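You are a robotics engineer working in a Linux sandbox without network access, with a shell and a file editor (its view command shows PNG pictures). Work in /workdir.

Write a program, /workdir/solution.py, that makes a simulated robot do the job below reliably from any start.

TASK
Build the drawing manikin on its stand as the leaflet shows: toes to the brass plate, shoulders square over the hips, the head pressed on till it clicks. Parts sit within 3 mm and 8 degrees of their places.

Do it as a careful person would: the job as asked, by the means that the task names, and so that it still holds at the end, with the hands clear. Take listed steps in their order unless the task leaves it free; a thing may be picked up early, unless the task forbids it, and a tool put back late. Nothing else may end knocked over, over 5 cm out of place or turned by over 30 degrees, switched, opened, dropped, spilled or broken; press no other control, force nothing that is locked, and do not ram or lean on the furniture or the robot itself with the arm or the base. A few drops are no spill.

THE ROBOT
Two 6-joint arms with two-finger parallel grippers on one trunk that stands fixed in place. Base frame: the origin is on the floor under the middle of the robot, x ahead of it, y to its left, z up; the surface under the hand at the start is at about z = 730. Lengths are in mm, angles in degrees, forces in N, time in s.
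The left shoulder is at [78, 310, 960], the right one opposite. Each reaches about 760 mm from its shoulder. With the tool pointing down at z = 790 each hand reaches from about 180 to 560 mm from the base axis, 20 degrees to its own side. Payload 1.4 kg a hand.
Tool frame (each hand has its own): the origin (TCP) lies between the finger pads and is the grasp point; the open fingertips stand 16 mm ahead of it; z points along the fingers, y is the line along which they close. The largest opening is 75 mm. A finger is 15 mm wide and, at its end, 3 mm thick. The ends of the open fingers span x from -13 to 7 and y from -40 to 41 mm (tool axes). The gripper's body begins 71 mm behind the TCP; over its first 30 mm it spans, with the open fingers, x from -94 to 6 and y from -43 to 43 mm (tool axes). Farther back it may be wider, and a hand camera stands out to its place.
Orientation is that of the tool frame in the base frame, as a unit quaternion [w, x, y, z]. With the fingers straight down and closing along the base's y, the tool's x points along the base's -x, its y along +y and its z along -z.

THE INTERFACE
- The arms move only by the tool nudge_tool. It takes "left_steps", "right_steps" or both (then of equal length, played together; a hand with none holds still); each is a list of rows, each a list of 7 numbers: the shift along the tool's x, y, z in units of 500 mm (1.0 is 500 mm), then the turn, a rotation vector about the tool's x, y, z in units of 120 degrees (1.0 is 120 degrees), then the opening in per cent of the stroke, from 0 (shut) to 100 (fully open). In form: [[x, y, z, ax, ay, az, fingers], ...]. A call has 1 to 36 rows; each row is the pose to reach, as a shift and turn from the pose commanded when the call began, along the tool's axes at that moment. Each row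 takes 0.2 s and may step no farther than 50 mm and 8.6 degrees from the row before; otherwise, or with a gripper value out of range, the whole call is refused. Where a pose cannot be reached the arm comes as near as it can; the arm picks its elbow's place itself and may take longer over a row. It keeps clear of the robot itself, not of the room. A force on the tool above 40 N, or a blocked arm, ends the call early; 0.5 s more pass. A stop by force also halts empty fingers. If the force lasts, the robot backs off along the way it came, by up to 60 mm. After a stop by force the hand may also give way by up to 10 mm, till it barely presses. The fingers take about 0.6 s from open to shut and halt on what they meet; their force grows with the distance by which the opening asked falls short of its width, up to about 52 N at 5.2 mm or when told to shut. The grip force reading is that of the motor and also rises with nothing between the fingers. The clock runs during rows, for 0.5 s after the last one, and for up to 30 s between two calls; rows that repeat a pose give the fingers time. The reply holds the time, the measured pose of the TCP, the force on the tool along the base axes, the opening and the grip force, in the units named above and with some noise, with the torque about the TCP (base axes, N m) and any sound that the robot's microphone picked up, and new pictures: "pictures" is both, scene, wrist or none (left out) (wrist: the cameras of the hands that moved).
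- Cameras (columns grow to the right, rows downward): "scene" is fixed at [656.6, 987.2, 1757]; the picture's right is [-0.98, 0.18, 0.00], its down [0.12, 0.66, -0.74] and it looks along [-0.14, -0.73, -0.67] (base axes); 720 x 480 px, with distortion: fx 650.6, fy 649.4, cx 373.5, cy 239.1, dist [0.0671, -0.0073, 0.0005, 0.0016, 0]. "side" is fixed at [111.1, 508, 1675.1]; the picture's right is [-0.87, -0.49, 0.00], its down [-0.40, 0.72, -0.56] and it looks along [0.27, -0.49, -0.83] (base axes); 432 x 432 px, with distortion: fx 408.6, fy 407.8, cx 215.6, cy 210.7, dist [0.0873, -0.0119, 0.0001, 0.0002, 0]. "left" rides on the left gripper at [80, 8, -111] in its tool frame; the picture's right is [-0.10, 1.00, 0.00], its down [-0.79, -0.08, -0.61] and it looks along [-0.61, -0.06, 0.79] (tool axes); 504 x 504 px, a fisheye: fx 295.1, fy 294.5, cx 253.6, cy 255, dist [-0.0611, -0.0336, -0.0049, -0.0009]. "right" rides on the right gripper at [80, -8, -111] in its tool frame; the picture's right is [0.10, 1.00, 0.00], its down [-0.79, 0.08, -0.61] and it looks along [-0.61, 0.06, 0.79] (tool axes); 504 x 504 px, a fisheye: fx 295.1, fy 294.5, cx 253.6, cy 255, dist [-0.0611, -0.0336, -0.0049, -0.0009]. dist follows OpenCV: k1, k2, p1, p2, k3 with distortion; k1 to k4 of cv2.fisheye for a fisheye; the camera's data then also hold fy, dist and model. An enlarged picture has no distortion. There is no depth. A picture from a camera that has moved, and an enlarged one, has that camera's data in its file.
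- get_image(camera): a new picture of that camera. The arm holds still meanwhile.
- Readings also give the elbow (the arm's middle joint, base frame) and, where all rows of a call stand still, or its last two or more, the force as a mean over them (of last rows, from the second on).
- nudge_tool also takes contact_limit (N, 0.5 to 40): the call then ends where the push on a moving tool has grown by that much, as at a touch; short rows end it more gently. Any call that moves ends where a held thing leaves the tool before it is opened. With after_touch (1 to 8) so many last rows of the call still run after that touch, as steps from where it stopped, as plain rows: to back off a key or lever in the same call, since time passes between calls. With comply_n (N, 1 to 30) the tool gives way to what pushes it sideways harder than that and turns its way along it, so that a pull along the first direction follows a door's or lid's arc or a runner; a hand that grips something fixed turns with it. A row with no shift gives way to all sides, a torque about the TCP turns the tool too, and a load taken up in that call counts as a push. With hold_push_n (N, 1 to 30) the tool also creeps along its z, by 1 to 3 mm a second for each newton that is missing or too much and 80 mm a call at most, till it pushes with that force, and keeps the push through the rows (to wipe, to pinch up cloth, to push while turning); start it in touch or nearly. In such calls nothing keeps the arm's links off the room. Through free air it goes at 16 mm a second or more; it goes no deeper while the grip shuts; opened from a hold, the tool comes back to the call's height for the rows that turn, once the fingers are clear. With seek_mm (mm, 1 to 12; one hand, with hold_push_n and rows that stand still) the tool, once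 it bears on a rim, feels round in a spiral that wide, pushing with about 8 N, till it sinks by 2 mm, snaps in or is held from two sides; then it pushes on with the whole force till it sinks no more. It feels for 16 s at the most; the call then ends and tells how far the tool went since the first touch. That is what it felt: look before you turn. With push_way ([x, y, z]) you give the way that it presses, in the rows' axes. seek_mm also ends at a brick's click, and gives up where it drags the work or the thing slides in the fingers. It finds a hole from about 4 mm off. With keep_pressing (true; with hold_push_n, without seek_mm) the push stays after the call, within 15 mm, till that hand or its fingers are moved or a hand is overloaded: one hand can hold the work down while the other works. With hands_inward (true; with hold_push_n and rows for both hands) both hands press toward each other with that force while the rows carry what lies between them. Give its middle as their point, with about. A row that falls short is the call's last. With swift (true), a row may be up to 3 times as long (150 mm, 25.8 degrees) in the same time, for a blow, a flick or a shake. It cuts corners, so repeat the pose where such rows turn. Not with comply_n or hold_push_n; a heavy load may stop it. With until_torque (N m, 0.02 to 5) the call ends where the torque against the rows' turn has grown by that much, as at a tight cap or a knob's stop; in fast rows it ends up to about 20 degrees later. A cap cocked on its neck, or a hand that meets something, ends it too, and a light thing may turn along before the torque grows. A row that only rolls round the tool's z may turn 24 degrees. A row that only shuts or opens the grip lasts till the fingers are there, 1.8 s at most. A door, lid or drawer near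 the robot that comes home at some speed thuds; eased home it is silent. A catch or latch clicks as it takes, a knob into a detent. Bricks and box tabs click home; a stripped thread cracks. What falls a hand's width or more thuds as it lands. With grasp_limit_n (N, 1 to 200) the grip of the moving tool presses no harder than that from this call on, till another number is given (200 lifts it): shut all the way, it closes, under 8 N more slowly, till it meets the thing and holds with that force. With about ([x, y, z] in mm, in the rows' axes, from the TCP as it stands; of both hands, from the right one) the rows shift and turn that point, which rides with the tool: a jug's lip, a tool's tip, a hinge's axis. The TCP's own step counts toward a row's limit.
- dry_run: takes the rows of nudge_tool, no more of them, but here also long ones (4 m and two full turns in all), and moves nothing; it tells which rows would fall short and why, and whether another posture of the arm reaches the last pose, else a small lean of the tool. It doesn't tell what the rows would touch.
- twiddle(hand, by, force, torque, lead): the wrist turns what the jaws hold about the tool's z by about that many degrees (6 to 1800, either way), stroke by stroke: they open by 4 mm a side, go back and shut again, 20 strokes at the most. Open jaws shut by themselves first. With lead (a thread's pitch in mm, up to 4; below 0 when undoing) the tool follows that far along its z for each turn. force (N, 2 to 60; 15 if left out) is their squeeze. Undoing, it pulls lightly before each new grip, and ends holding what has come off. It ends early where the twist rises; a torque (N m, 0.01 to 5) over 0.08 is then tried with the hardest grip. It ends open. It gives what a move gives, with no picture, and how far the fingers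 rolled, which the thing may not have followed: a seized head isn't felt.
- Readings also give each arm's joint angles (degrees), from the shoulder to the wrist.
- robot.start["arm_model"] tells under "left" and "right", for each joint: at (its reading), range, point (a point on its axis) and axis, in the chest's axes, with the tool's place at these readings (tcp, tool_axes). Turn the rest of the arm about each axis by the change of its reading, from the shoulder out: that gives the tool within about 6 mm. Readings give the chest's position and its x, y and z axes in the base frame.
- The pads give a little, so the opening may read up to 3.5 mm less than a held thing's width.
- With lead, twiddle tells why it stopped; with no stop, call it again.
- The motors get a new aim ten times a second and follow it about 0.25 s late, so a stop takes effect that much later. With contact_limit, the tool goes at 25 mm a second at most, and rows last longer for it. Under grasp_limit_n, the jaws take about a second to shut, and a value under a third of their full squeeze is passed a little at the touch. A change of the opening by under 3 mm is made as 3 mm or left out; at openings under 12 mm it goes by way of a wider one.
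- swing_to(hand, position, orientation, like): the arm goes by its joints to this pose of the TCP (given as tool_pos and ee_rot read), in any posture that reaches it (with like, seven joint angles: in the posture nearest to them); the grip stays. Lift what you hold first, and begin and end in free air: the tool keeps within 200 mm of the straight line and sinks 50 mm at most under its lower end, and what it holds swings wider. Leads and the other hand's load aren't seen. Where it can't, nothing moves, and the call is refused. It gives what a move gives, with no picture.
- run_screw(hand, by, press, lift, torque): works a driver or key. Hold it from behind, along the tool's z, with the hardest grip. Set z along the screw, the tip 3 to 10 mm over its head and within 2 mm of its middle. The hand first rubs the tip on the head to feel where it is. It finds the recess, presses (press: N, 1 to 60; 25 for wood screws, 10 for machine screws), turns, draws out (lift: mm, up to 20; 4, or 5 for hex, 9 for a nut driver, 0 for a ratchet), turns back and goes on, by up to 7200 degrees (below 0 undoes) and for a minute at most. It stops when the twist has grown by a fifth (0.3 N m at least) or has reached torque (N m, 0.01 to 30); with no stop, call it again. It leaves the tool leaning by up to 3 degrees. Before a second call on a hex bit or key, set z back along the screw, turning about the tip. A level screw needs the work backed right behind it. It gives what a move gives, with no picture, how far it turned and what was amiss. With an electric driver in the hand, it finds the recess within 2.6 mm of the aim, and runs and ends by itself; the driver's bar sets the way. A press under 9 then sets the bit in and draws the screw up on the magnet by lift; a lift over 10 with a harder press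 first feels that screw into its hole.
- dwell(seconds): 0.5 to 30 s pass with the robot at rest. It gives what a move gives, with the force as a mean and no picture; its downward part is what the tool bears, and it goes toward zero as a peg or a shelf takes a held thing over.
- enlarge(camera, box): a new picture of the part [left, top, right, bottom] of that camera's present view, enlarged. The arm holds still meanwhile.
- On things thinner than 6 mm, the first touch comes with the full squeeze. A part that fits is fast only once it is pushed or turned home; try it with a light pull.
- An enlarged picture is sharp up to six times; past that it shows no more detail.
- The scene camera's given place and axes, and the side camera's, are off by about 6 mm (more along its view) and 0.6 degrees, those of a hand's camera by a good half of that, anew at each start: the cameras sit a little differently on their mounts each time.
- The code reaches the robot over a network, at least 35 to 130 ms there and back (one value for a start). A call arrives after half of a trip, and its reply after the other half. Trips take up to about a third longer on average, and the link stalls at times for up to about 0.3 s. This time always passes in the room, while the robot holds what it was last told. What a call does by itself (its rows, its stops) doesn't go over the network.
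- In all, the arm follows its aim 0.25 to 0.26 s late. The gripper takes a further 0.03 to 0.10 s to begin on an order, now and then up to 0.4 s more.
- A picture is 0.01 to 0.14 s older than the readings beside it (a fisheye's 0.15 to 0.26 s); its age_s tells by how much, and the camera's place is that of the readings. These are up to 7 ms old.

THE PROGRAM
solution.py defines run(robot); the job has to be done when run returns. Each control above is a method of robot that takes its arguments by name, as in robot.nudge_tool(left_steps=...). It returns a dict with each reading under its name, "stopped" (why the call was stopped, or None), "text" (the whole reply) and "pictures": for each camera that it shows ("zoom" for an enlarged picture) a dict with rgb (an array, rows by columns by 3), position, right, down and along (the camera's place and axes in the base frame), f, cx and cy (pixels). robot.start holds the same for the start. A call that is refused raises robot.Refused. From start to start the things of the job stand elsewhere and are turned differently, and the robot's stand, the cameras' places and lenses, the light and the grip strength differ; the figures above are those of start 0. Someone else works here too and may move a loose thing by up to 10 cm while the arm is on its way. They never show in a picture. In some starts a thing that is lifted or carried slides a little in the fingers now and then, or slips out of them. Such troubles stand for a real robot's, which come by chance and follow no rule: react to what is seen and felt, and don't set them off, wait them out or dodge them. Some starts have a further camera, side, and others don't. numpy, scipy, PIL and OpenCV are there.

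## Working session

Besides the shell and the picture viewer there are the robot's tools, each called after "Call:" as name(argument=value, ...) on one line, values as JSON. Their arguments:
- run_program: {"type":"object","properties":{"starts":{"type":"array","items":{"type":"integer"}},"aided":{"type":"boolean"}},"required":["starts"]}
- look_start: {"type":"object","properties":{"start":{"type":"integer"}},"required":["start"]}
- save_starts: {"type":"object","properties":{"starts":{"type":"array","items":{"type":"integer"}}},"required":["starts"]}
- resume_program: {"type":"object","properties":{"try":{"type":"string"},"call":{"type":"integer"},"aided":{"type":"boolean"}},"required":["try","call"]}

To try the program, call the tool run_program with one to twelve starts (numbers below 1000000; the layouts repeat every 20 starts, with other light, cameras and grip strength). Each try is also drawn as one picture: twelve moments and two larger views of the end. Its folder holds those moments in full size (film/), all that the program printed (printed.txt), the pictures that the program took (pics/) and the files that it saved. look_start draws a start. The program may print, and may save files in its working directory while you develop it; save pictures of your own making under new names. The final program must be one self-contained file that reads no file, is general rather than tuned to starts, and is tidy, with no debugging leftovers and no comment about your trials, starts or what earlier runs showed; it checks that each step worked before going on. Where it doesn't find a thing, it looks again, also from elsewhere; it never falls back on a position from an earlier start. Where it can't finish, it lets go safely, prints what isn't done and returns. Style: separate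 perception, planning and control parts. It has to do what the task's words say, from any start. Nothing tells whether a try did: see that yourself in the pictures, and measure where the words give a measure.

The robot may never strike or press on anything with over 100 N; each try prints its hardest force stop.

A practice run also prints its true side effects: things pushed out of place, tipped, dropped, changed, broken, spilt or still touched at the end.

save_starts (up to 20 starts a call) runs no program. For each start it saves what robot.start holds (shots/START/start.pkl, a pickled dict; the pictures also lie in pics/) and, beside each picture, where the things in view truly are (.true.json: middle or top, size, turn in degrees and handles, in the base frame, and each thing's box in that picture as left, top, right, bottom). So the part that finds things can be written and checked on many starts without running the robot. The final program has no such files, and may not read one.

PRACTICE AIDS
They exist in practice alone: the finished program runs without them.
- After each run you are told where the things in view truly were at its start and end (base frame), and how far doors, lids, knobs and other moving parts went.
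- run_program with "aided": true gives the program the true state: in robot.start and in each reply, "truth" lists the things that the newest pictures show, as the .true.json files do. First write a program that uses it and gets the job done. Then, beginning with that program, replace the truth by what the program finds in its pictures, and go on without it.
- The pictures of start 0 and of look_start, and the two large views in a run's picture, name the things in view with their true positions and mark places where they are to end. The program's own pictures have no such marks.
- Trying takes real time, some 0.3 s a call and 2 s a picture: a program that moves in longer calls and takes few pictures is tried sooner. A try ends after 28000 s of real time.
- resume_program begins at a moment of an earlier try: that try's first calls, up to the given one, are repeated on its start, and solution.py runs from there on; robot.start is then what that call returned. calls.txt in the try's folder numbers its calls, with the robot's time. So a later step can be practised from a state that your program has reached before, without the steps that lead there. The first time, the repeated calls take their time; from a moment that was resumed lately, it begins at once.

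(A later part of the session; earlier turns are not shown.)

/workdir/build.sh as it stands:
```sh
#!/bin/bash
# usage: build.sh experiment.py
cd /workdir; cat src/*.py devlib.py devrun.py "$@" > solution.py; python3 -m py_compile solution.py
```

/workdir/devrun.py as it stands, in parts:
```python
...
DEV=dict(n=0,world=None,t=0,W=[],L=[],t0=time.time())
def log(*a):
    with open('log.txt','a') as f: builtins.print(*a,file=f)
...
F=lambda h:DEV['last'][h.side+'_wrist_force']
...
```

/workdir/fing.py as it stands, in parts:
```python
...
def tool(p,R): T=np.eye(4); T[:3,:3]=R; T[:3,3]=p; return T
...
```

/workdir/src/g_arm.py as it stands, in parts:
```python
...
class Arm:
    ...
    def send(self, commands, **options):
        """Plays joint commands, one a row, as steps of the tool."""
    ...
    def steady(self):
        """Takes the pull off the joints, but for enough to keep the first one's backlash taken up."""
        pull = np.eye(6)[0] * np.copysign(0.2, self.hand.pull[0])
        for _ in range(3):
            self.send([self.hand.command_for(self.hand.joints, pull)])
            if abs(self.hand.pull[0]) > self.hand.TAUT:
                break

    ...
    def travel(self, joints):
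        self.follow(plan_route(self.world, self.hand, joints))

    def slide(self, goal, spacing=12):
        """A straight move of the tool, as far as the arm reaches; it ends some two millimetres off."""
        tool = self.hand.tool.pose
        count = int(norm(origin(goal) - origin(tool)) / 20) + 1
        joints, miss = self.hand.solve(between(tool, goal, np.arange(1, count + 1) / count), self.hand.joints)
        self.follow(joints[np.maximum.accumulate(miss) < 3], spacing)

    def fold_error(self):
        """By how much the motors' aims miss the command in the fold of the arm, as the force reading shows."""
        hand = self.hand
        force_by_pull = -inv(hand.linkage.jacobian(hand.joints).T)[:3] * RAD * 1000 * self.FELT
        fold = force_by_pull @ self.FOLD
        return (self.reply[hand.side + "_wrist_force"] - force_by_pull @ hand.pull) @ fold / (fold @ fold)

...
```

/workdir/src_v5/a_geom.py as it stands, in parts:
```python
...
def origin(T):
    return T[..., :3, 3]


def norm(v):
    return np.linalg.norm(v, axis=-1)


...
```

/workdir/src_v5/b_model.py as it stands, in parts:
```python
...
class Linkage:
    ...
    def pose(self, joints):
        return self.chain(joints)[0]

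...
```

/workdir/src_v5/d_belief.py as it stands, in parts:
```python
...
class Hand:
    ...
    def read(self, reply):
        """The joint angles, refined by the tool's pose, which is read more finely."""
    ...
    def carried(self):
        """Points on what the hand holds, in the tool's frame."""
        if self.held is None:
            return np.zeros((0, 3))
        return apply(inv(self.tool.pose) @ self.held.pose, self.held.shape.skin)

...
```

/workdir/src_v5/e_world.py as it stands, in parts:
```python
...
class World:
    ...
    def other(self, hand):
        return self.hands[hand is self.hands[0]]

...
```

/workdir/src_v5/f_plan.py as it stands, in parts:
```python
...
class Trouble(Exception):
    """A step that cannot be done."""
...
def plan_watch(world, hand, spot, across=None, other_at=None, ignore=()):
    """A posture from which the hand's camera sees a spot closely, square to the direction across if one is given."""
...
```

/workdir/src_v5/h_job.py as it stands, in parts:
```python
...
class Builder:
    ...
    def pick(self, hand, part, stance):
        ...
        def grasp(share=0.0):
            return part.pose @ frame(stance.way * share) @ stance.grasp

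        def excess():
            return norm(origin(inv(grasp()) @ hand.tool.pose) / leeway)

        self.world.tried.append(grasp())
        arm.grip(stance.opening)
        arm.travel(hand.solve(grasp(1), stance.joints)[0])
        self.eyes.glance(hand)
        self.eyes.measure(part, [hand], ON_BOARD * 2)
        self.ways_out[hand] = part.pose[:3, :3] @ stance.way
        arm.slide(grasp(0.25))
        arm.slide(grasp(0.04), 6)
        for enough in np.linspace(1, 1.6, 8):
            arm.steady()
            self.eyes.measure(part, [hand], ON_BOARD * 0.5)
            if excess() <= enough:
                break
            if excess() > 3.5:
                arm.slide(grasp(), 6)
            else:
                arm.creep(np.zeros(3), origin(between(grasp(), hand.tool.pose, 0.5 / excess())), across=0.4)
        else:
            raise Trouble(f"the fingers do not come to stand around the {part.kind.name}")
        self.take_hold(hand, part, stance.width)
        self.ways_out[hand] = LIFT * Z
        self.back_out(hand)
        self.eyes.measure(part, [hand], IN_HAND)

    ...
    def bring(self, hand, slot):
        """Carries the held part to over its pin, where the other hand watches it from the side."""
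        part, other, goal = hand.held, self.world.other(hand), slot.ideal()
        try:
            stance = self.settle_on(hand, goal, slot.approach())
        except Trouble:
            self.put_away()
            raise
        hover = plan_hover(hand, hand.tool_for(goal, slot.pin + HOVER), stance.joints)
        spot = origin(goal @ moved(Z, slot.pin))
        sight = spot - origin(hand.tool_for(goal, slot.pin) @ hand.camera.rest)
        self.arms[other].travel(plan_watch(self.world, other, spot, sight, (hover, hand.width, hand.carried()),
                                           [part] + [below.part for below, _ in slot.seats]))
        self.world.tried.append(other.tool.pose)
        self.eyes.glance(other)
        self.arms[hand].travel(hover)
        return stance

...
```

```bash
cd /workdir && cat t26.py; grep -v "fit " runs/033_start6/log.txt | cut -c1-260 | sed -n '/===== left thigh/,$p' | head -70; cat t2_new2.txt | cut -c1-200
```

```text
exec(open('dev.py').read())
d,a,b=sys.argv[1],float(sys.argv[2]),float(sys.argv[3])
W,L=pickle.load(open(d+'/W.pkl','rb')); last=None
for t,s,j,p,f,tq,w in W:
    if a<t<b: print(round(t,1),s[0],j,'pull',p,f,w)
  fill t=1353.2 c=429 ===== left thigh real 926 cpu 87 None
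  PLAN hips [541. 278. 744.] tilt 0 left (0, 42) 0.8 None 2
  creep t=1466.8 c=457 [-1.14  4.22 -2.55]
  creep t=1527.5 c=473 [-1.64  4.88 -2.51]
  creep t=1588.5 c=489 [-1.43  4.61 -1.28]
  creep t=1665.0 c=504 [-0.97  4.45 -1.26]
  !pick Trouble the fingers do not come to stand around the hips
  !fetch Trouble the fingers do not come to stand around the hips
  recover t=1676.7 c=510
  identify t=1679.8 c=513 [542. 280. 769.] hips:0.84 hips:0.60 upper arm:0.42 15
  survey t=1692.5 c=515 [] board 744.1 [('upper arm', 442, 138, 0), ('waist', 360, 173, 0), ('forearm', 442, 203, 0), ('hand', 442, 268, 1), ('stand', 507, 23, 0), ('head', 361, -127, 0), ('hand', 443, -222, 0), ('chest', 543, -261, 0), ('forearm', 443, -157, 
  PLAN hips [542. 280. 744.] tilt 0 left (90, 42) 1.8 None 2
  creep t=1748.4 c=534 [ -9.42   4.32 -12.41]
   STOPPED 1770.2 stopped in row 2 (left hand): the force on the tool passed its limit at 40 N (the readings are from after the stop); the commanded pose is now the measured one 59.7 []
  !pick Trouble the left arm was stopped: stopped in row 2 (left hand): the force on the tool passed its limit at 40 N (the readings are from after the stop); the commanded pose is now the measured one
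  !fetch Trouble the left arm was stopped: stopped in row 2 (left hand): the force on the tool passed its limit at 40 N (the readings are from after the stop); the commanded pose is now the measured one
   STOPPED 1772.8 stopped in row 6 (left hand): the force on the tool passed its limit at 40 N (the readings are from after the stop); the commanded pose is now the measured one 59.7 []
  !recover Trouble the left arm was stopped: stopped in row 6 (left hand): the force on the tool passed its limit at 40 N (the readings are from after the stop); the commanded pose is now the measured one
   STOPPED 1777.5 stopped in row 5 (left hand): the force on the tool passed its limit at 40 N (the readings are from after the stop); the commanded pose is now the measured one 59.8 []
  !recover Trouble the left arm was stopped: stopped in row 5 (left hand): the force on the tool passed its limit at 40 N (the readings are from after the stop); the commanded pose is now the measured one
  put_away t=1778.3 c=559
   STOPPED 1779.9 stopped in row 4 (left hand): the force on the tool passed its limit at 40 N (the readings are from after the stop); the commanded pose is now the measured one 59.8 []
   STOPPED 1782.5 stopped in row 5 (left hand): the force on the tool passed its limit at 40 N (the readings are from after the stop); the commanded pose is now the measured one 59.8 []
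  !recover Trouble the left arm was stopped: stopped in row 5 (left hand): the force on the tool passed its limit at 40 N (the readings are from after the stop); the commanded pose is now the measured one
  recover t=1790.0 c=565
  identify t=1793.1 c=568 [580. 277. 769.] hips:0.82 hips:0.57 chest:0.46 15
  survey t=1806.6 c=570 [] board 744.1 [('upper arm', 442, 138, 0), ('waist', 360, 173, 0), ('forearm', 442, 203, 0), ('hand', 442, 268, 1), ('stand', 507, 23, 0), ('head', 361, -127, 0), ('hand', 443, -222, 0), ('chest', 543, -262, 0), ('forearm', 443, -157, 
  PLAN hips [580. 278. 744.] tilt 0 left (0, 33) 3.0 None 2
  creep t=1921.1 c=598 [ 0.01  0.24 -0.14]
  take_hold t=1926.1 c=602 left width 60.7 63 39.9
  pick t=1928.6 c=606 (0, 33) off [-0.49 -0.56 -1.41] inhand [ 0.79  0.51 -0.03  0.02 -1.57 -0.26] m 0.67 
  fetch t=1928.6 c=606
  bring t=1942.2 c=609 (1, 32) 2.9 [ 36.  35.  59.  55. 107.  30.] watch (89, 50)
  measure_at t=1943.0 c=616 hips [-24.93  13.47  28.38   0.89   2.47  -0.28] gap 14.4 m 0.68 lean [-0.4  0.4  0.1] own [-0.7 -0.1 -0.   0.1  1.7  0.4] 
  measure_at t=1952.2 c=625 hips [ 0.12 -0.54 20.45 -0.08 -1.02 -0.24] gap 6.5 m 0.71 lean [-0.6  0.3  0.1] own [-0.4 -0.1 -0.   0.   0.7  0.1] 
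  creep t=2077.9 c=652 [ 0.02 -0.14  0.65]
  measure_at t=2078.8 c=659 hips [ 0.4  -0.13 10.62  0.38 -0.06 -0.87] gap -3.4 m 0.61 lean [-1.1  0.4  0. ] own [-0.5 -0.1 -0.   0.   1.  -0.3] 
  engage t=2078.8 c=659
  measure_at t=2083.9 c=666 hips [ 2.44 -0.12 -0.94  0.09 -0.87 -0.08] gap -14.9 m 0.42 lean [-1.  -0.4  0. ] own [ 0.7  0.  -0.5  0.2  0.5  0.5] 
  lower t=2083.9 c=666
  measure_at t=2088.6 c=669 hips [ 1.68 -0.22 -1.07  0.25  0.03  3.19] gap -15.1 m 0.76 lean [-1.6 -0.1 -0. ] own [ 1.1  0.1 -1.1  0.2  0.   2.6] 
  let_go t=2088.6 c=669 IDEAL hips [('hips', [0.1, -0.3, -1.1, 0.2, 0.0, 3.6])]
  take_hold t=2093.2 c=671 left width 60.5 61.7 39.7
  measure_at t=2093.2 c=677 hips [ 1.97 -0.23 -0.75 -0.11 -0.77  0.45] gap -14.8 m 0.58 lean [-1.6 -0.6 -0. ] own [ 0.2  0.3  0.3 -0.2 -0.8 -2.8] 
  measure_at t=2098.2 c=684 hips [ 3.51 -0.32 -1.17  0.2  -0.22  0.05] gap -15.2 m 0.56 lean [-3.   1.3 -0. ] own [ 1.1  0.3 -0.  -0.2 -1.2 -2.5] 
  lower t=2098.2 c=684
  measure_at t=2103.4 c=687 hips [ 1.7  -0.28 -1.62  0.03  1.01  2.58] gap -15.6 m 0.9 lean [-2.7  0.7 -0.1] own [ 2.  -0.8 -1.7  0.   1.   2.8] 
  let_go t=2103.4 c=687 IDEAL hips [('hips', [-1.0, 0.5, -1.7, 0.0, 1.0, 3.2])]
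  take_hold t=2107.4 c=689 left width 60.5 61.7 40.2
  measure_at t=2107.4 c=691 hips [ 2.31 -0.17 -1.36  0.03 -0.97  0.38] gap -15.4 m 0.72 lean [-2.2  1.6 -0.2] own [ 1.4  0.4  0.1 -0.1 -2.  -2.3] 
  measure_at t=2110.4 c=694 hips [ 1.12 -0.11  2.72 -0.02  0.24 -0.08] gap -11.3 m 0.68 lean [-2.8  1.  -0.2] own [ 1.   0.3  0.2 -0.2 -1.7 -2.9] 
  measure_at t=2113.2 c=697 hips [ 0.73 -0.09 -0.16  0.03 -0.39 -1.78] gap -14.2 m 0.71 lean [-0.3  1.3 -0.3] own [ 0.7  0.4  0.3 -0.2 -1.5 -3.6] 
  lower t=2113.2 c=697
  measure_at t=2115.9 c=700 hips [ 1.74 -0.13 -1.01 -0.21 -0.75 -0.33] gap -15.0 m 0.85 lean [-2.3  1.  -0.4] own [-0.3 -0.4 -1.1 -0.2 -0.7 -1. ] 
  let_go t=2115.9 c=700 IDEAL hips [('hips', [-0.6, 0.8, -1.4, -0.2, -0.7, 0.2])]
  take_hold t=2120.1 c=702 left width 60.5 61.7 40.0
  measure_at t=2120.1 c=704 hips [ 2.13 -0.24 -0.89 -0.3  -1.32  0.21] gap -14.9 m 0.72 lean [-2.3  1.2 -0.4] own [ 0.2  0.4  0.4 -0.1 -0.6  0.1] 
  measure_at t=2123.1 c=707 hips [ 0.94 -0.19  2.01  0.27  0.5  -0.19] gap -12.0 m 0.77 lean [-2.4  0.9 -0.5] own [-0.3  0.5  0.6 -0.1 -0.  -0.2] 
  measure_at t=2125.9 c=710 hips [ 1.42 -0.1  -0.65 -0.05 -1.09  0.18] gap -14.6 m 0.77 lean [-1.2  1.  -0.5] own [ 0.   0.5  0.5 -0.1 -0.8  0.2] 
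  lower t=2125.9 c=710
  measure_at t=2128.5 c=713 hips [ 0.81 -0.14 -0.63 -0.25 -0.54  0.09] gap -14.6 m 0.92 lean [-2.1  0.9 -0.6] own [-0.2 -0.2 -0.7 -0.2 -0.5 -0.3] 
  let_go t=2128.5 c=713 IDEAL hips [('hips', [-1.3, 0.8, -1.2, -0.2, -0.5, 0.2])]
  mount t=2128.5 c=713
  fill t=2142.3 c=716 ===== hips real 1416 cpu 152 None
  PLAN waist [360. 173. 745.] tilt 0 left (-45, 42) 0.2 None 3
  creep t=2254.2 c=744 [ 0.01 -0.22 -0.08]
  take_hold t=2259.3 c=748 left width 30.6 32 38.6
  pick t=2261.8 c=750 (-45, 42) off [-0.82 -0.57 -0.74] inhand [ 0.04  0.69  0.37 -0.23 -0.03  0.  ] m 0.93 
  fetch t=2261.8 c=750
  bring t=2271.0 c=753 (-60, 42) 0.8 [ 27.  26.  65.  48.  68. -27.] watch (30, 51)
shin left pick (-15, 50) [-3.  1. 58.] 44.0 [-27.   7.  61.] 0.2 [ 19.  39. 110. -19.  93.   3.] 
     place (-15, 50) 44.0 [-27.   7.  61.] 0.5 [ 33.  37. 106. -11. 104.  12.] 4.8
     watch (75, 50) 290 cross 84 [ 18.  28. 100.  20.  50. -45.] 0.3
shin right pick (75, 42) [-2. -7. 63.] 44.0 [ -6. -23.  63.] 0.7 [ 15.  52.  75.  29.  54. -53.] 
     place (75, 42) 44.0 [ -6. -23.  63.] 0.5 [ 27.  48.  77.  24.  60. -40.] 9.6
     watch (-15, 50) 290 cross 88 [ 48.  21. 134. -20. 115.  23.] 0.1
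thigh left pick (-15, 50) [-3.  1. 49.] 49.0 [-29.   8.  65.] 0.0 [ 11.  38. 115. -23.  87.  -3.] 
     place (-45, 50) 49.0 [-22.  22.  65.] 0.3 [ 26.  29.  99.   4.  76. -13.] 2.9
     watch (45, 50) 290 cross 90 [ 31.   8. 127.  -4.  80.  -9.] 0.1
thigh right pick (15, 50) [-3. -1. 49.] 49.0 [-29.  -8.  65.] 0.2 [ 16.  39. 112. -21.  91.   1.] 
     place (75, 50) 49.0 [ -8. -29.  65.] 0.8 [ 25.  40.  78.  24.  54. -37.] 6.0
     watch (-15, 50) 290 cross 90 [ 48.   7. 126.   2. 115.  23.] 0.1
hips left pick (0, 42) [-4.  0. 19.] 75.0 [-62.  -0.  69.] 0.8 [  3.  42. 110. -14.  92.   2.] 
     place (0, 42) 75.0 [-62.   0.  69.] 1.4 [ 36.  36.  71.  37. 113.  29.] 1.2
     watch (90, 50) 290 cross 91 [  9.  41.  54.  73.  41. -76.] 0.1
waist left pick (-45, 42) [-5.  5. 18.] 54.0 [-29.  29.  46.] 0.2 [ 15.  22. 149. -29.  71. -23.] 
     place (-60, 42) 54.0 [-21.  36.  46.] 1.6 [ 26.  34.  66.  43.  68. -26.] 3.7
     watch (30, 50) 290 cross 93 [ 40.  -2. 106.  27.  98.   7.] 0.1
chest right pick (0, 64) [-7.  0. 87.] 28.0 [-27.   0.  43.] 0.0 [  6.  31. 130. -45.  95.   3.] 
     place (0, 64) 28.0 [-27.   0.  43.] 1.3 [ 45.  28.  69.  28. 129.  24.] 2.9
     watch (-75, 50) 290 cross 76 [  6.  20.  75.  62.  44. -59.] 0.1
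head left pick (-75, 50) [-2.  6. 32.] 54.0 [-12.  46.  40.] 1.1 [ 49.  45. 105. -17.  70. -17.] 
     place (-30, 50) 54.0 [-41.  24.  40.] 1.7 [32. 26. 60. 44. 91.  1.] 5.1
     watch (60, 50) 290 cross 91 [ 19.   9.  76.  53.  60. -29.] 0.1
upper arm left pick (-15, 50) [-4.  1. 33.] 41.0 [-26.   7.  58.] 0.3 [ 25.  30. 136. -36.  98.   6.] 
     place (-15, 50) 41.0 [-26.   7.  58.] 0.2 [19. 10. 96. 12. 77. 26.] 3.4
     watch (60, 50) 290 cross 82 [ 26.  11.  77.  47.  65. -23.] 0.1
upper arm right pick (15, 50) [-4. -1. 33.] 41.0 [-26.  -7.  58.] 0.4 [ 31.  33. 131. -32. 102.  11.] 
     place (15, 50) 41.0 [-26.  -7.  58.] 0.3 [25. 13. 92. 13. 82. 29.] 3.6
     watch (-60, 62) 290 cross 82 [ 17.   1.  90.  36.  53. -24.] 0.1
forearm left pick (-15, 50) [-4.  1. 30.] 37.0 [-24.   7.  54.] 0.1 [ 14.  29. 142. -40.  89.  -1.] 
     place (0, 50) 37.0 [-25.   0.  54.] 0.2 [19. 11. 79. 34. 87. 35.] 1.7
     watch (75, 75) 235 cross 82 [ 22.  22.  58.  34.  40. -19.] 0.1
forearm right pick (30, 50) [-4. -2. 30.] 37.0 [-22. -13.  54.] 0.1 [ 16.  30. 138. -37.  80.  -9.] 
     place (15, 50) 37.0 [-24.  -7.  54.] 0.2 [22. 11. 83. 23. 79. 27.] 2.8
     watch (-60, 62) 235 cross 81 [ 26.  15.  65.  43.  61. -17.] 0.1
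hand left pick (0, 50) [-4.  0. 34.] 43.0 [-28.   0.  60.] 0.0 [  7.  26. 144. -40.  95.   4.] 
     place (0, 50) 43.0 [-28.   0.  60.] 0.2 [16. 13. 68. 44. 84. 33.] 0.7
     watch (60, 62) 290 cross 68 [ 31.  18.  50.  54.  64. -15.] 0.1
hand right pick (0, 50) [-4.  0. 34.] 43.0 [-28.   0.  60.] 0.1 [ 15.  27. 142. -38. 101.  10.] 
     place (0, 50) 43.0 [-28.  -0.  60.] 0.6 [22. 16. 64. 44. 89. 36.] 0.9
     watch (-60, 62) 290 cross 68 [ 24.  13.  56.  55.  59. -19.] 0.1
```

```bash
cd /workdir && OMP_NUM_THREADS=1 python3 t26.py runs/033_start6 1692 1792 | cut -c1-200; grep "fit " runs/033_start6/log.txt | awk '$2>=105 && $2<=128' | cut -c1-150
```

```text
1692.5 r [  2.3  -15.76 111.2   54.5   91.22   2.06] pull [ 0.4   0.1   0.05 -0.04  0.    0.05] [0.3, 0.2, 0.6] 27.2
1696.0 l [  2.63 -15.4  111.61  53.41  91.75   2.42] pull [-0.07 -0.29 -0.35  1.04 -0.49 -0.3 ] [1.4, -1.5, -0.3] 59.8
1701.8 l [ 12.46  62.78  43.29  79.93 129.38 104.74] pull [-0.11 -0.06  0.99  0.14  1.01  0.65] [-7.5, 3.2, -0.4] 59.8
1704.8 l [ 12.49  67.    49.48  71.12 130.91 105.48] pull [-0.05 -0.92  1.48 -0.96 -0.11 -0.15] [0.3, 0.6, -0.9] 59.8
1706.7 l [ 12.52  68.59  49.84  69.03 130.63 105.51] pull [-0.07 -1.06  1.99 -1.13  0.09 -0.08] [4.8, -1.7, -1.1] 59.8
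1707.5 l [ 12.67  68.36  49.96  68.87 130.64 105.46] pull [-0.34  0.22 -0.12  0.15 -0.01  0.04] [-7.4, 2.2, 0.1] 59.8
1709.3 l [ 12.67  68.43  49.76  69.07 130.61 105.57] pull [ 0.05 -0.62  1.09  0.22 -0.04  0.36] [-1.8, 1.3, -1.1] 59.8
1710.5 l [ 12.67  68.46  49.7   69.13 130.6  105.57] pull [ 0.03 -0.88  1.55  0.01 -0.04  0.34] [-0.4, 1.1, 0.0] 59.8
1711.8 l [ 12.67  68.45  49.69  69.14 130.6  105.57] pull [ 0.02 -0.98  1.75 -0.1  -0.03  0.33] [-0.2, 1.3, -1.1] 59.8
1713.0 l [ 12.67  68.46  49.68  69.13 130.61 105.58] pull [-0.   -1.08  1.92 -0.15 -0.05  0.33] [-0.3, 0.9, 0.0] 59.8
1714.2 l [ 12.67  68.56  49.47  69.23 130.61 105.57] pull [ 0.   -1.24  2.24 -0.31 -0.05  0.34] [5.4, -2.3, 0.0] 59.8
1720.9 l [ 12.67  68.54  49.53  69.22 130.63 105.59] pull [-0.03 -1.22  2.18 -0.29 -0.06  0.33] [4.9, -1.4, -0.5] 59.8
1727.5 l [ 12.67  68.49  49.65  69.21 130.58 105.6 ] pull [-0.05 -1.17  2.06 -0.28 -0.01  0.32] [4.9, -1.0, -0.4] 59.8
1734.2 l [ 12.7   68.43  49.77  69.24 130.63 105.58] pull [-0.11 -1.11  1.95 -0.31 -0.07  0.33] [3.8, 0.1, -1.3] 59.8
1740.8 l [ 12.71  68.39  49.84  69.23 130.6  105.58] pull [-0.12 -1.07  1.88 -0.3  -0.03  0.33] [3.5, -0.5, -0.3] 59.8
1747.5 l [ 13.04  68.36  49.9   69.25 130.63 105.6 ] pull [-0.15 -1.05  1.82 -0.32 -0.07  0.32] [3.5, -0.5, -0.1] 59.8
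1748.4 l [ 12.96  68.1   48.17  69.51 130.58 105.6 ] pull [-0.13  0.25  1.69 -0.25  0.05  0.  ] [-3.3, 1.8, 0.7] 59.8
1749.2 l [ 12.97  67.94  46.68  69.87 130.63 105.6 ] pull [-0.2   0.15  1.45 -0.35 -0.05 -0.  ] [-3.8, 1.2, 0.5] 59.8
1752.0 l [ 12.74  69.13  48.7   68.99 130.64 105.56] pull [-0.33 -0.18  0.94 -0.42  0.17 -0.04] [-4.4, 1.4, 0.0] 59.8
1752.8 l [ 12.83  68.93  46.86  69.13 130.61 105.62] pull [-0.28  0.19  1.79 -0.13  0.03 -0.06] [-8.1, 2.6, 0.8] 59.8
1755.2 l [ 12.73  71.51  44.84  72.03 130.63 107.58] pull [-0.33 -0.97  1.94 -0.87 -0.1  -0.1 ] [-8.1, 2.6, -0.2] 59.8
1756.0 l [ 12.82  71.13  42.85  72.44 130.6  107.62] pull [-0.29  0.36  1.94 -0.4   0.02 -0.04] [-12.0, 2.2, 0.5] 59.8
1758.4 l [ 12.74  71.5   44.31  73.07 130.65 107.91] pull [-0.34 -0.24  0.95 -0.68 -0.17  0.08] [-4.9, 1.7, 0.0] 59.8
1759.4 l [ 12.88  71.27  43.6   72.92 130.63 107.93] pull [-0.33  0.22  0.7   0.15  0.02 -0.01] [-9.2, 3.1, 0.7] 59.8
1761.7 l [ 12.82  71.25  45.33  71.92 130.64 107.41] pull [-0.34 -0.31  0.57 -0.18 -0.05  0.22] [-6.2, 1.2, -0.4] 59.8
1762.6 l [ 12.82  70.99  44.4   71.71 130.6  107.4 ] pull [-0.2   0.25  0.9   0.21  0.03  0.  ] [-8.2, 3.5, 0.3] 59.8
1764.9 l [ 13.    70.98  42.71  72.71 130.64 107.68] pull [-0.15  0.08  2.71 -0.67 -0.03  0.11] [-7.5, 3.0, 1.6] 59.8
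1765.7 l [ 12.92  70.57  41.57  72.61 130.66 107.69] pull [-0.13  0.39  1.11  0.09 -0.01 -0.01] [-9.3, 2.7, 1.4] 59.8
1768.8 l [ 12.74  80.04  26.01  74.22 130.64 109.35] pull [-0.53 -1.42  4.25  7.64 -0.47  0.78] [0.3, 0.4, 1.3] 59.7
1771.0 l [ 12.96  80.23  26.11  73.72 132.03 109.31] pull [-0.05 -1.29  1.54 -0.99 -0.01  0.08] [8.3, -3.9, 1.1] 59.7
1773.6 l [ 13.3   80.89  29.39  73.3  132.94 109.29] pull [-0.06 -1.79 -0.17 -0.57 -0.07  0.05] [11.3, -3.5, -0.6] 59.8
1775.6 l [ 13.3   77.32  26.84  74.96 132.9  109.28] pull [-0.11  1.41 -1.87  4.77  0.04  0.01] [2.5, -1.1, -0.9] 59.8
1778.3 l [ 12.96  77.03  26.82  74.03 131.11 104.93] pull [ 0.07 -1.61 -1.    0.05 -0.11 -0.23] [9.6, -3.3, -2.6] 59.8
1780.8 l [ 12.8   79.7   26.38  74.1  130.16 103.31] pull [ 0.02 -1.88  0.32 -0.5  -0.03 -0.52] [9.3, -2.7, -1.9] 59.8
1783.4 l [ 12.35  79.11  27.2   73.1  128.41  99.67] pull [ 0.05 -2.08  0.02  0.03 -0.06 -0.63] [9.9, -3.4, -2.9] 59.8
1788.4 l [  2.78 -15.31 109.84  55.53  92.21   2.66] pull [-0.21 -0.38  1.39 -1.03 -0.92 -0.52] [3.1, -0.3, 2.9] 59.8
1790.0 r [  2.43 -15.72 111.16  54.51  91.21   1.98] pull [ 0.01  0.06  0.08 -0.05  0.01  0.12] [0.1, 1.5, 0.4] 27.2
      fit 105 t=1679.8 upper arm:0.96 waist:0.95 forearm:0.75 hand:0.95 thigh:0.35 shin:0.74 stand:0.81 head:0.70 hand:0.79 shin:0.81 thigh:0.96 chest
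      fit 106 t=1679.8 hips:0.92
      fit 107 t=1701.8 forearm:0.65 hand:1.00 hips:1.00 f:0.96 f:0.84
      fit 108 t=1701.8 hips:0.92
      fit 109 t=1707.5 hips:0.71
      fit 110 t=1707.5 hips:0.70
      fit 111 t=1707.5 hips:0.72
      fit 112 t=1749.2 hips:0.83
      fit 113 t=1752.8 hips:0.79
      fit 114 t=1752.8 hips:0.76
      fit 115 t=1752.8 hips:0.78
      fit 116 t=1756.0 hips:0.71
      fit 117 t=1756.0 hips:0.70
      fit 118 t=1756.0 hips:0.72
      fit 119 t=1759.4 hips:0.74
      fit 120 t=1759.4 hips:0.74
      fit 121 t=1759.4 hips:0.74
      fit 122 t=1762.6 hips:0.73
      fit 123 t=1762.6 hips:0.74
      fit 124 t=1762.6 hips:0.74
      fit 125 t=1765.7 hips:0.25
      fit 126 t=1765.7 hips:0.86
      fit 127 t=1793.1 upper arm:0.91 waist:0.86 forearm:0.80 hand:0.95 thigh:0.55 shin:0.78 stand:0.77 head:0.55 hand:0.78 shin:0.95 thigh:0.88 chest
      fit 128 t=1793.1 hips:0.78
```

```bash
cd /workdir && python3 - <<'E'
s=open('src/h_job.py').read()
old='''        self.arms[other].travel(plan_watch(self.world, other, spot, sight, (hover, hand.width, hand.carried()),
                                           [part] + [below.part for below, _ in slot.seats]))
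        self.world.tried.append(other.tool.pose)
'''
new='''        watch = plan_watch(self.world, other, spot, sight, (hover, hand.width, hand.carried()),
                           [part] + [below.part for below, _ in slot.seats])
        try:
            self.arms[other].travel(watch)
        except Trouble:
            self.arms[hand].travel(hand.home)
            self.arms[other].travel(watch)
        self.world.tried.append(other.tool.pose)
'''
assert old in s
s=s.replace(old,new)
old='''        self.ways_out[hand] = part.pose[:3, :3] @ stance.way
        arm.slide(grasp(0.25))
'''
new='''        self.ways_out[hand], place = part.pose[:3, :3] @ stance.way, origin(part.pose)
        arm.slide(grasp(0.25))
'''
assert old in s
s=s.replace(old,new)
old='''            if excess() <= enough:
                break
'''
new='''            if excess() <= enough:
                break
            if norm(origin(part.pose) - place) > 10:
                raise Trouble(f"the {part.kind.name} is pushed aside")
'''
assert old in s
s=s.replace(old,new)
open('src/h_job.py','w').write(s)
E
cat > x13.py <<'E'
_bring=Builder.bring
def bring(self,hand,slot):
    n=self.slots.index(slot)
    if n==0 and 'stopped' not in DEV:
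        DEV['stopped']=1; arm=self.arms[hand]; oth=self.world.other(hand)
        self.arms[oth].send([oth.command+[1,-1.5,1.5,1,0,0]])
        log('before',oth.pull,self.arms[oth].fold_error(),F(oth))
        try: arm.send([hand.command+np.array([0,-3,0,0,0,0])*k for k in range(1,6)],contact_limit=0.5)
        except Trouble as t: log('forced',t)
        for h in self.world.hands:
            self.arms[h].send([h.command]*3); log('after',h.side,h.pull,self.arms[h].fold_error(),F(h))
            self.arms[h].steady(); log('steady',h.side,h.pull,self.arms[h].fold_error(),F(h))
    return _bring(self,hand,slot)
Builder.bring=bring
_fill=Builder.fill
def fill(self,slot):
    if self.slots.index(slot)>1: raise Trouble('enough')
    _fill(self,slot)
Builder.fill=fill
E
./build.sh x13.py
```

```text
(no output)
```

Call:
run_program(starts=[6])

```text
start 6: the program ran to its end; ended at 663 s after 237 calls; force stops 0; side effects: none; picture: runs/034_start6/film.png
truly, at the start (base frame, mm): manikin shin middle [544.0, 136.0, 792.0], turned -90.0 degrees; manikin thigh middle [555.0, 199.0, 788.0], turned -90.0 degrees; manikin upper arm middle [455.0, 136.0, 776.0], turned -90.0 degrees; manikin forearm middle [455.0, 201.0, 770.0], turned -90.0 degrees; manikin hand middle [455.0, 266.0, 764.0], turned -90.0 degrees; manikin shin middle [544.0, -94.0, 792.0], turned -90.0 degrees; manikin thigh middle [555.0, -157.0, 788.0], turned -90.0 degrees; manikin upper arm middle [455.0, -94.0, 776.0], turned -90.0 degrees; manikin forearm middle [455.0, -159.0, 770.0], turned -90.0 degrees; manikin hand middle [455.0, -224.0, 764.0], turned -90.0 degrees; manikin hips middle [555.0, 276.0, 777.0], turned -90.0 degrees; manikin waist middle [373.0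, 171.0, 751.0], turned -90.0 degrees; manikin chest middle [555.0, -264.0, 785.0], turned -90.0 degrees; manikin head middle [373.0, -129.0, 764.0], turned 180.0 degrees; rinsing cup middle [375.0, 441.0, 763.0], turned -90.0 degrees; clamp knob middle [365.0, 536.0, 750.0], turned 180.0 degrees
truly, at the end (base frame, mm): manikin shin middle [510.0, 39.0, 814.0], turned -90.0 degrees; manikin thigh middle [555.0, 199.0, 788.0], turned -90.0 degrees; manikin upper arm middle [455.0, 136.0, 776.0], turned -90.0 degrees; manikin forearm middle [455.0, 201.0, 770.0], turned -90.0 degrees; manikin hand middle [455.0, 266.0, 764.0], turned -90.0 degrees; manikin shin middle [510.0, 3.0, 814.0], turned -90.0 degrees; manikin thigh middle [555.0, -157.0, 788.0], turned -90.0 degrees; manikin upper arm middle [455.0, -94.0, 776.0], turned -90.0 degrees; manikin forearm middle [455.0, -159.0, 770.0], turned -90.0 degrees; manikin hand middle [455.0, -224.0, 764.0], turned -90.0 degrees; manikin hips middle [555.0, 276.0, 777.0], turned -90.0 degrees; manikin waist middle [373.0, 171.0, 751.0], turned -90.0 degrees; manikin chest middle [555.0, -264.0, 785.0], turned -90.0 degrees; manikin head middle [373.0, -129.0, 764.0], turned 180.0 degrees; rinsing cup middle [375.0, 441.0, 763.0], turned -90.0 degrees; canvas clamp middle [487.0, 481.0, 753.0], turned -90.0 degrees
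Stopped: enough.
Not done: right thigh, left thigh, hips, waist, chest, head, right upper arm, left upper arm, right forearm, left forearm, right hand, left hand
```

```bash
cd /workdir && grep -E "before|forced|after |steady|STOPPED|creep|fill|engage" runs/034_start6/log.txt | cut -c1-250
```

```text
  creep t=130.9 c=58 [ 0.25  0.05 -0.42]
before [ 0.41 -0.97  0.64  0.92 -0.27 -0.16] 0.2373248385884223 [4.8, -1.0, 2.2]
   STOPPED 140.7 stopped in row 1 (left hand): the force on the tool changed by as much as was asked; the commanded pose now lies on the row's line, as far along as the tool got 20.4 []
forced the left arm was stopped: stopped in row 1 (left hand): the force on the tool changed by as much as was asked; the commanded pose now lies on the row's line, as far along as the tool got
after left [-0.03 -0.01  0.01  0.   -0.07 -0.01] -0.055213081331867815 [-0.4, -0.5, -0.4]
steady left [-0.2   0.05 -0.04 -0.03 -0.01  0.04] -0.10516616849748117 [-0.5, 0.6, -0.1]
after right [ 0.07  0.01 -0.02  0.05  0.01  0.02] 0.14878928598752642 [0.5, -0.7, 0.3]
steady right [ 0.22 -0.02 -0.02  0.01 -0.05 -0.06] 0.1631816471074279 [0.7, -0.5, 0.3]
  creep t=292.6 c=114 [0.08 0.1  0.13]
  creep t=373.9 c=134 [-0.05  0.05 -0.45]
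  engage t=374.8 c=137
  fill t=394.4 c=149 ===== right shin real 171 cpu 23 None
  creep t=448.1 c=164 [-0.04 -0.19 -0.67]
  creep t=543.5 c=197 [-0.26  0.26  0.  ]
  creep t=636.9 c=218 [-0.02  0.02  0.06]
  engage t=637.7 c=221
  fill t=655.9 c=233 ===== left shin real 293 cpu 35 None
```

```bash
cd /workdir && ./build.sh x9.py && tail -3 solution.py | cut -c1-100; df -h /workdir | tail -1; du -sh runs
```

```text
    t=time.process_time(); h,s,pose=_pf(world,part,slot)
    log('  PLAN',slot.name,origin(part.pose).round(),'tilt',round(tilt(part.pose)),h.side,angles(s.g

/dev/vda        252G   13G   69G  16% /
12G	runs
```

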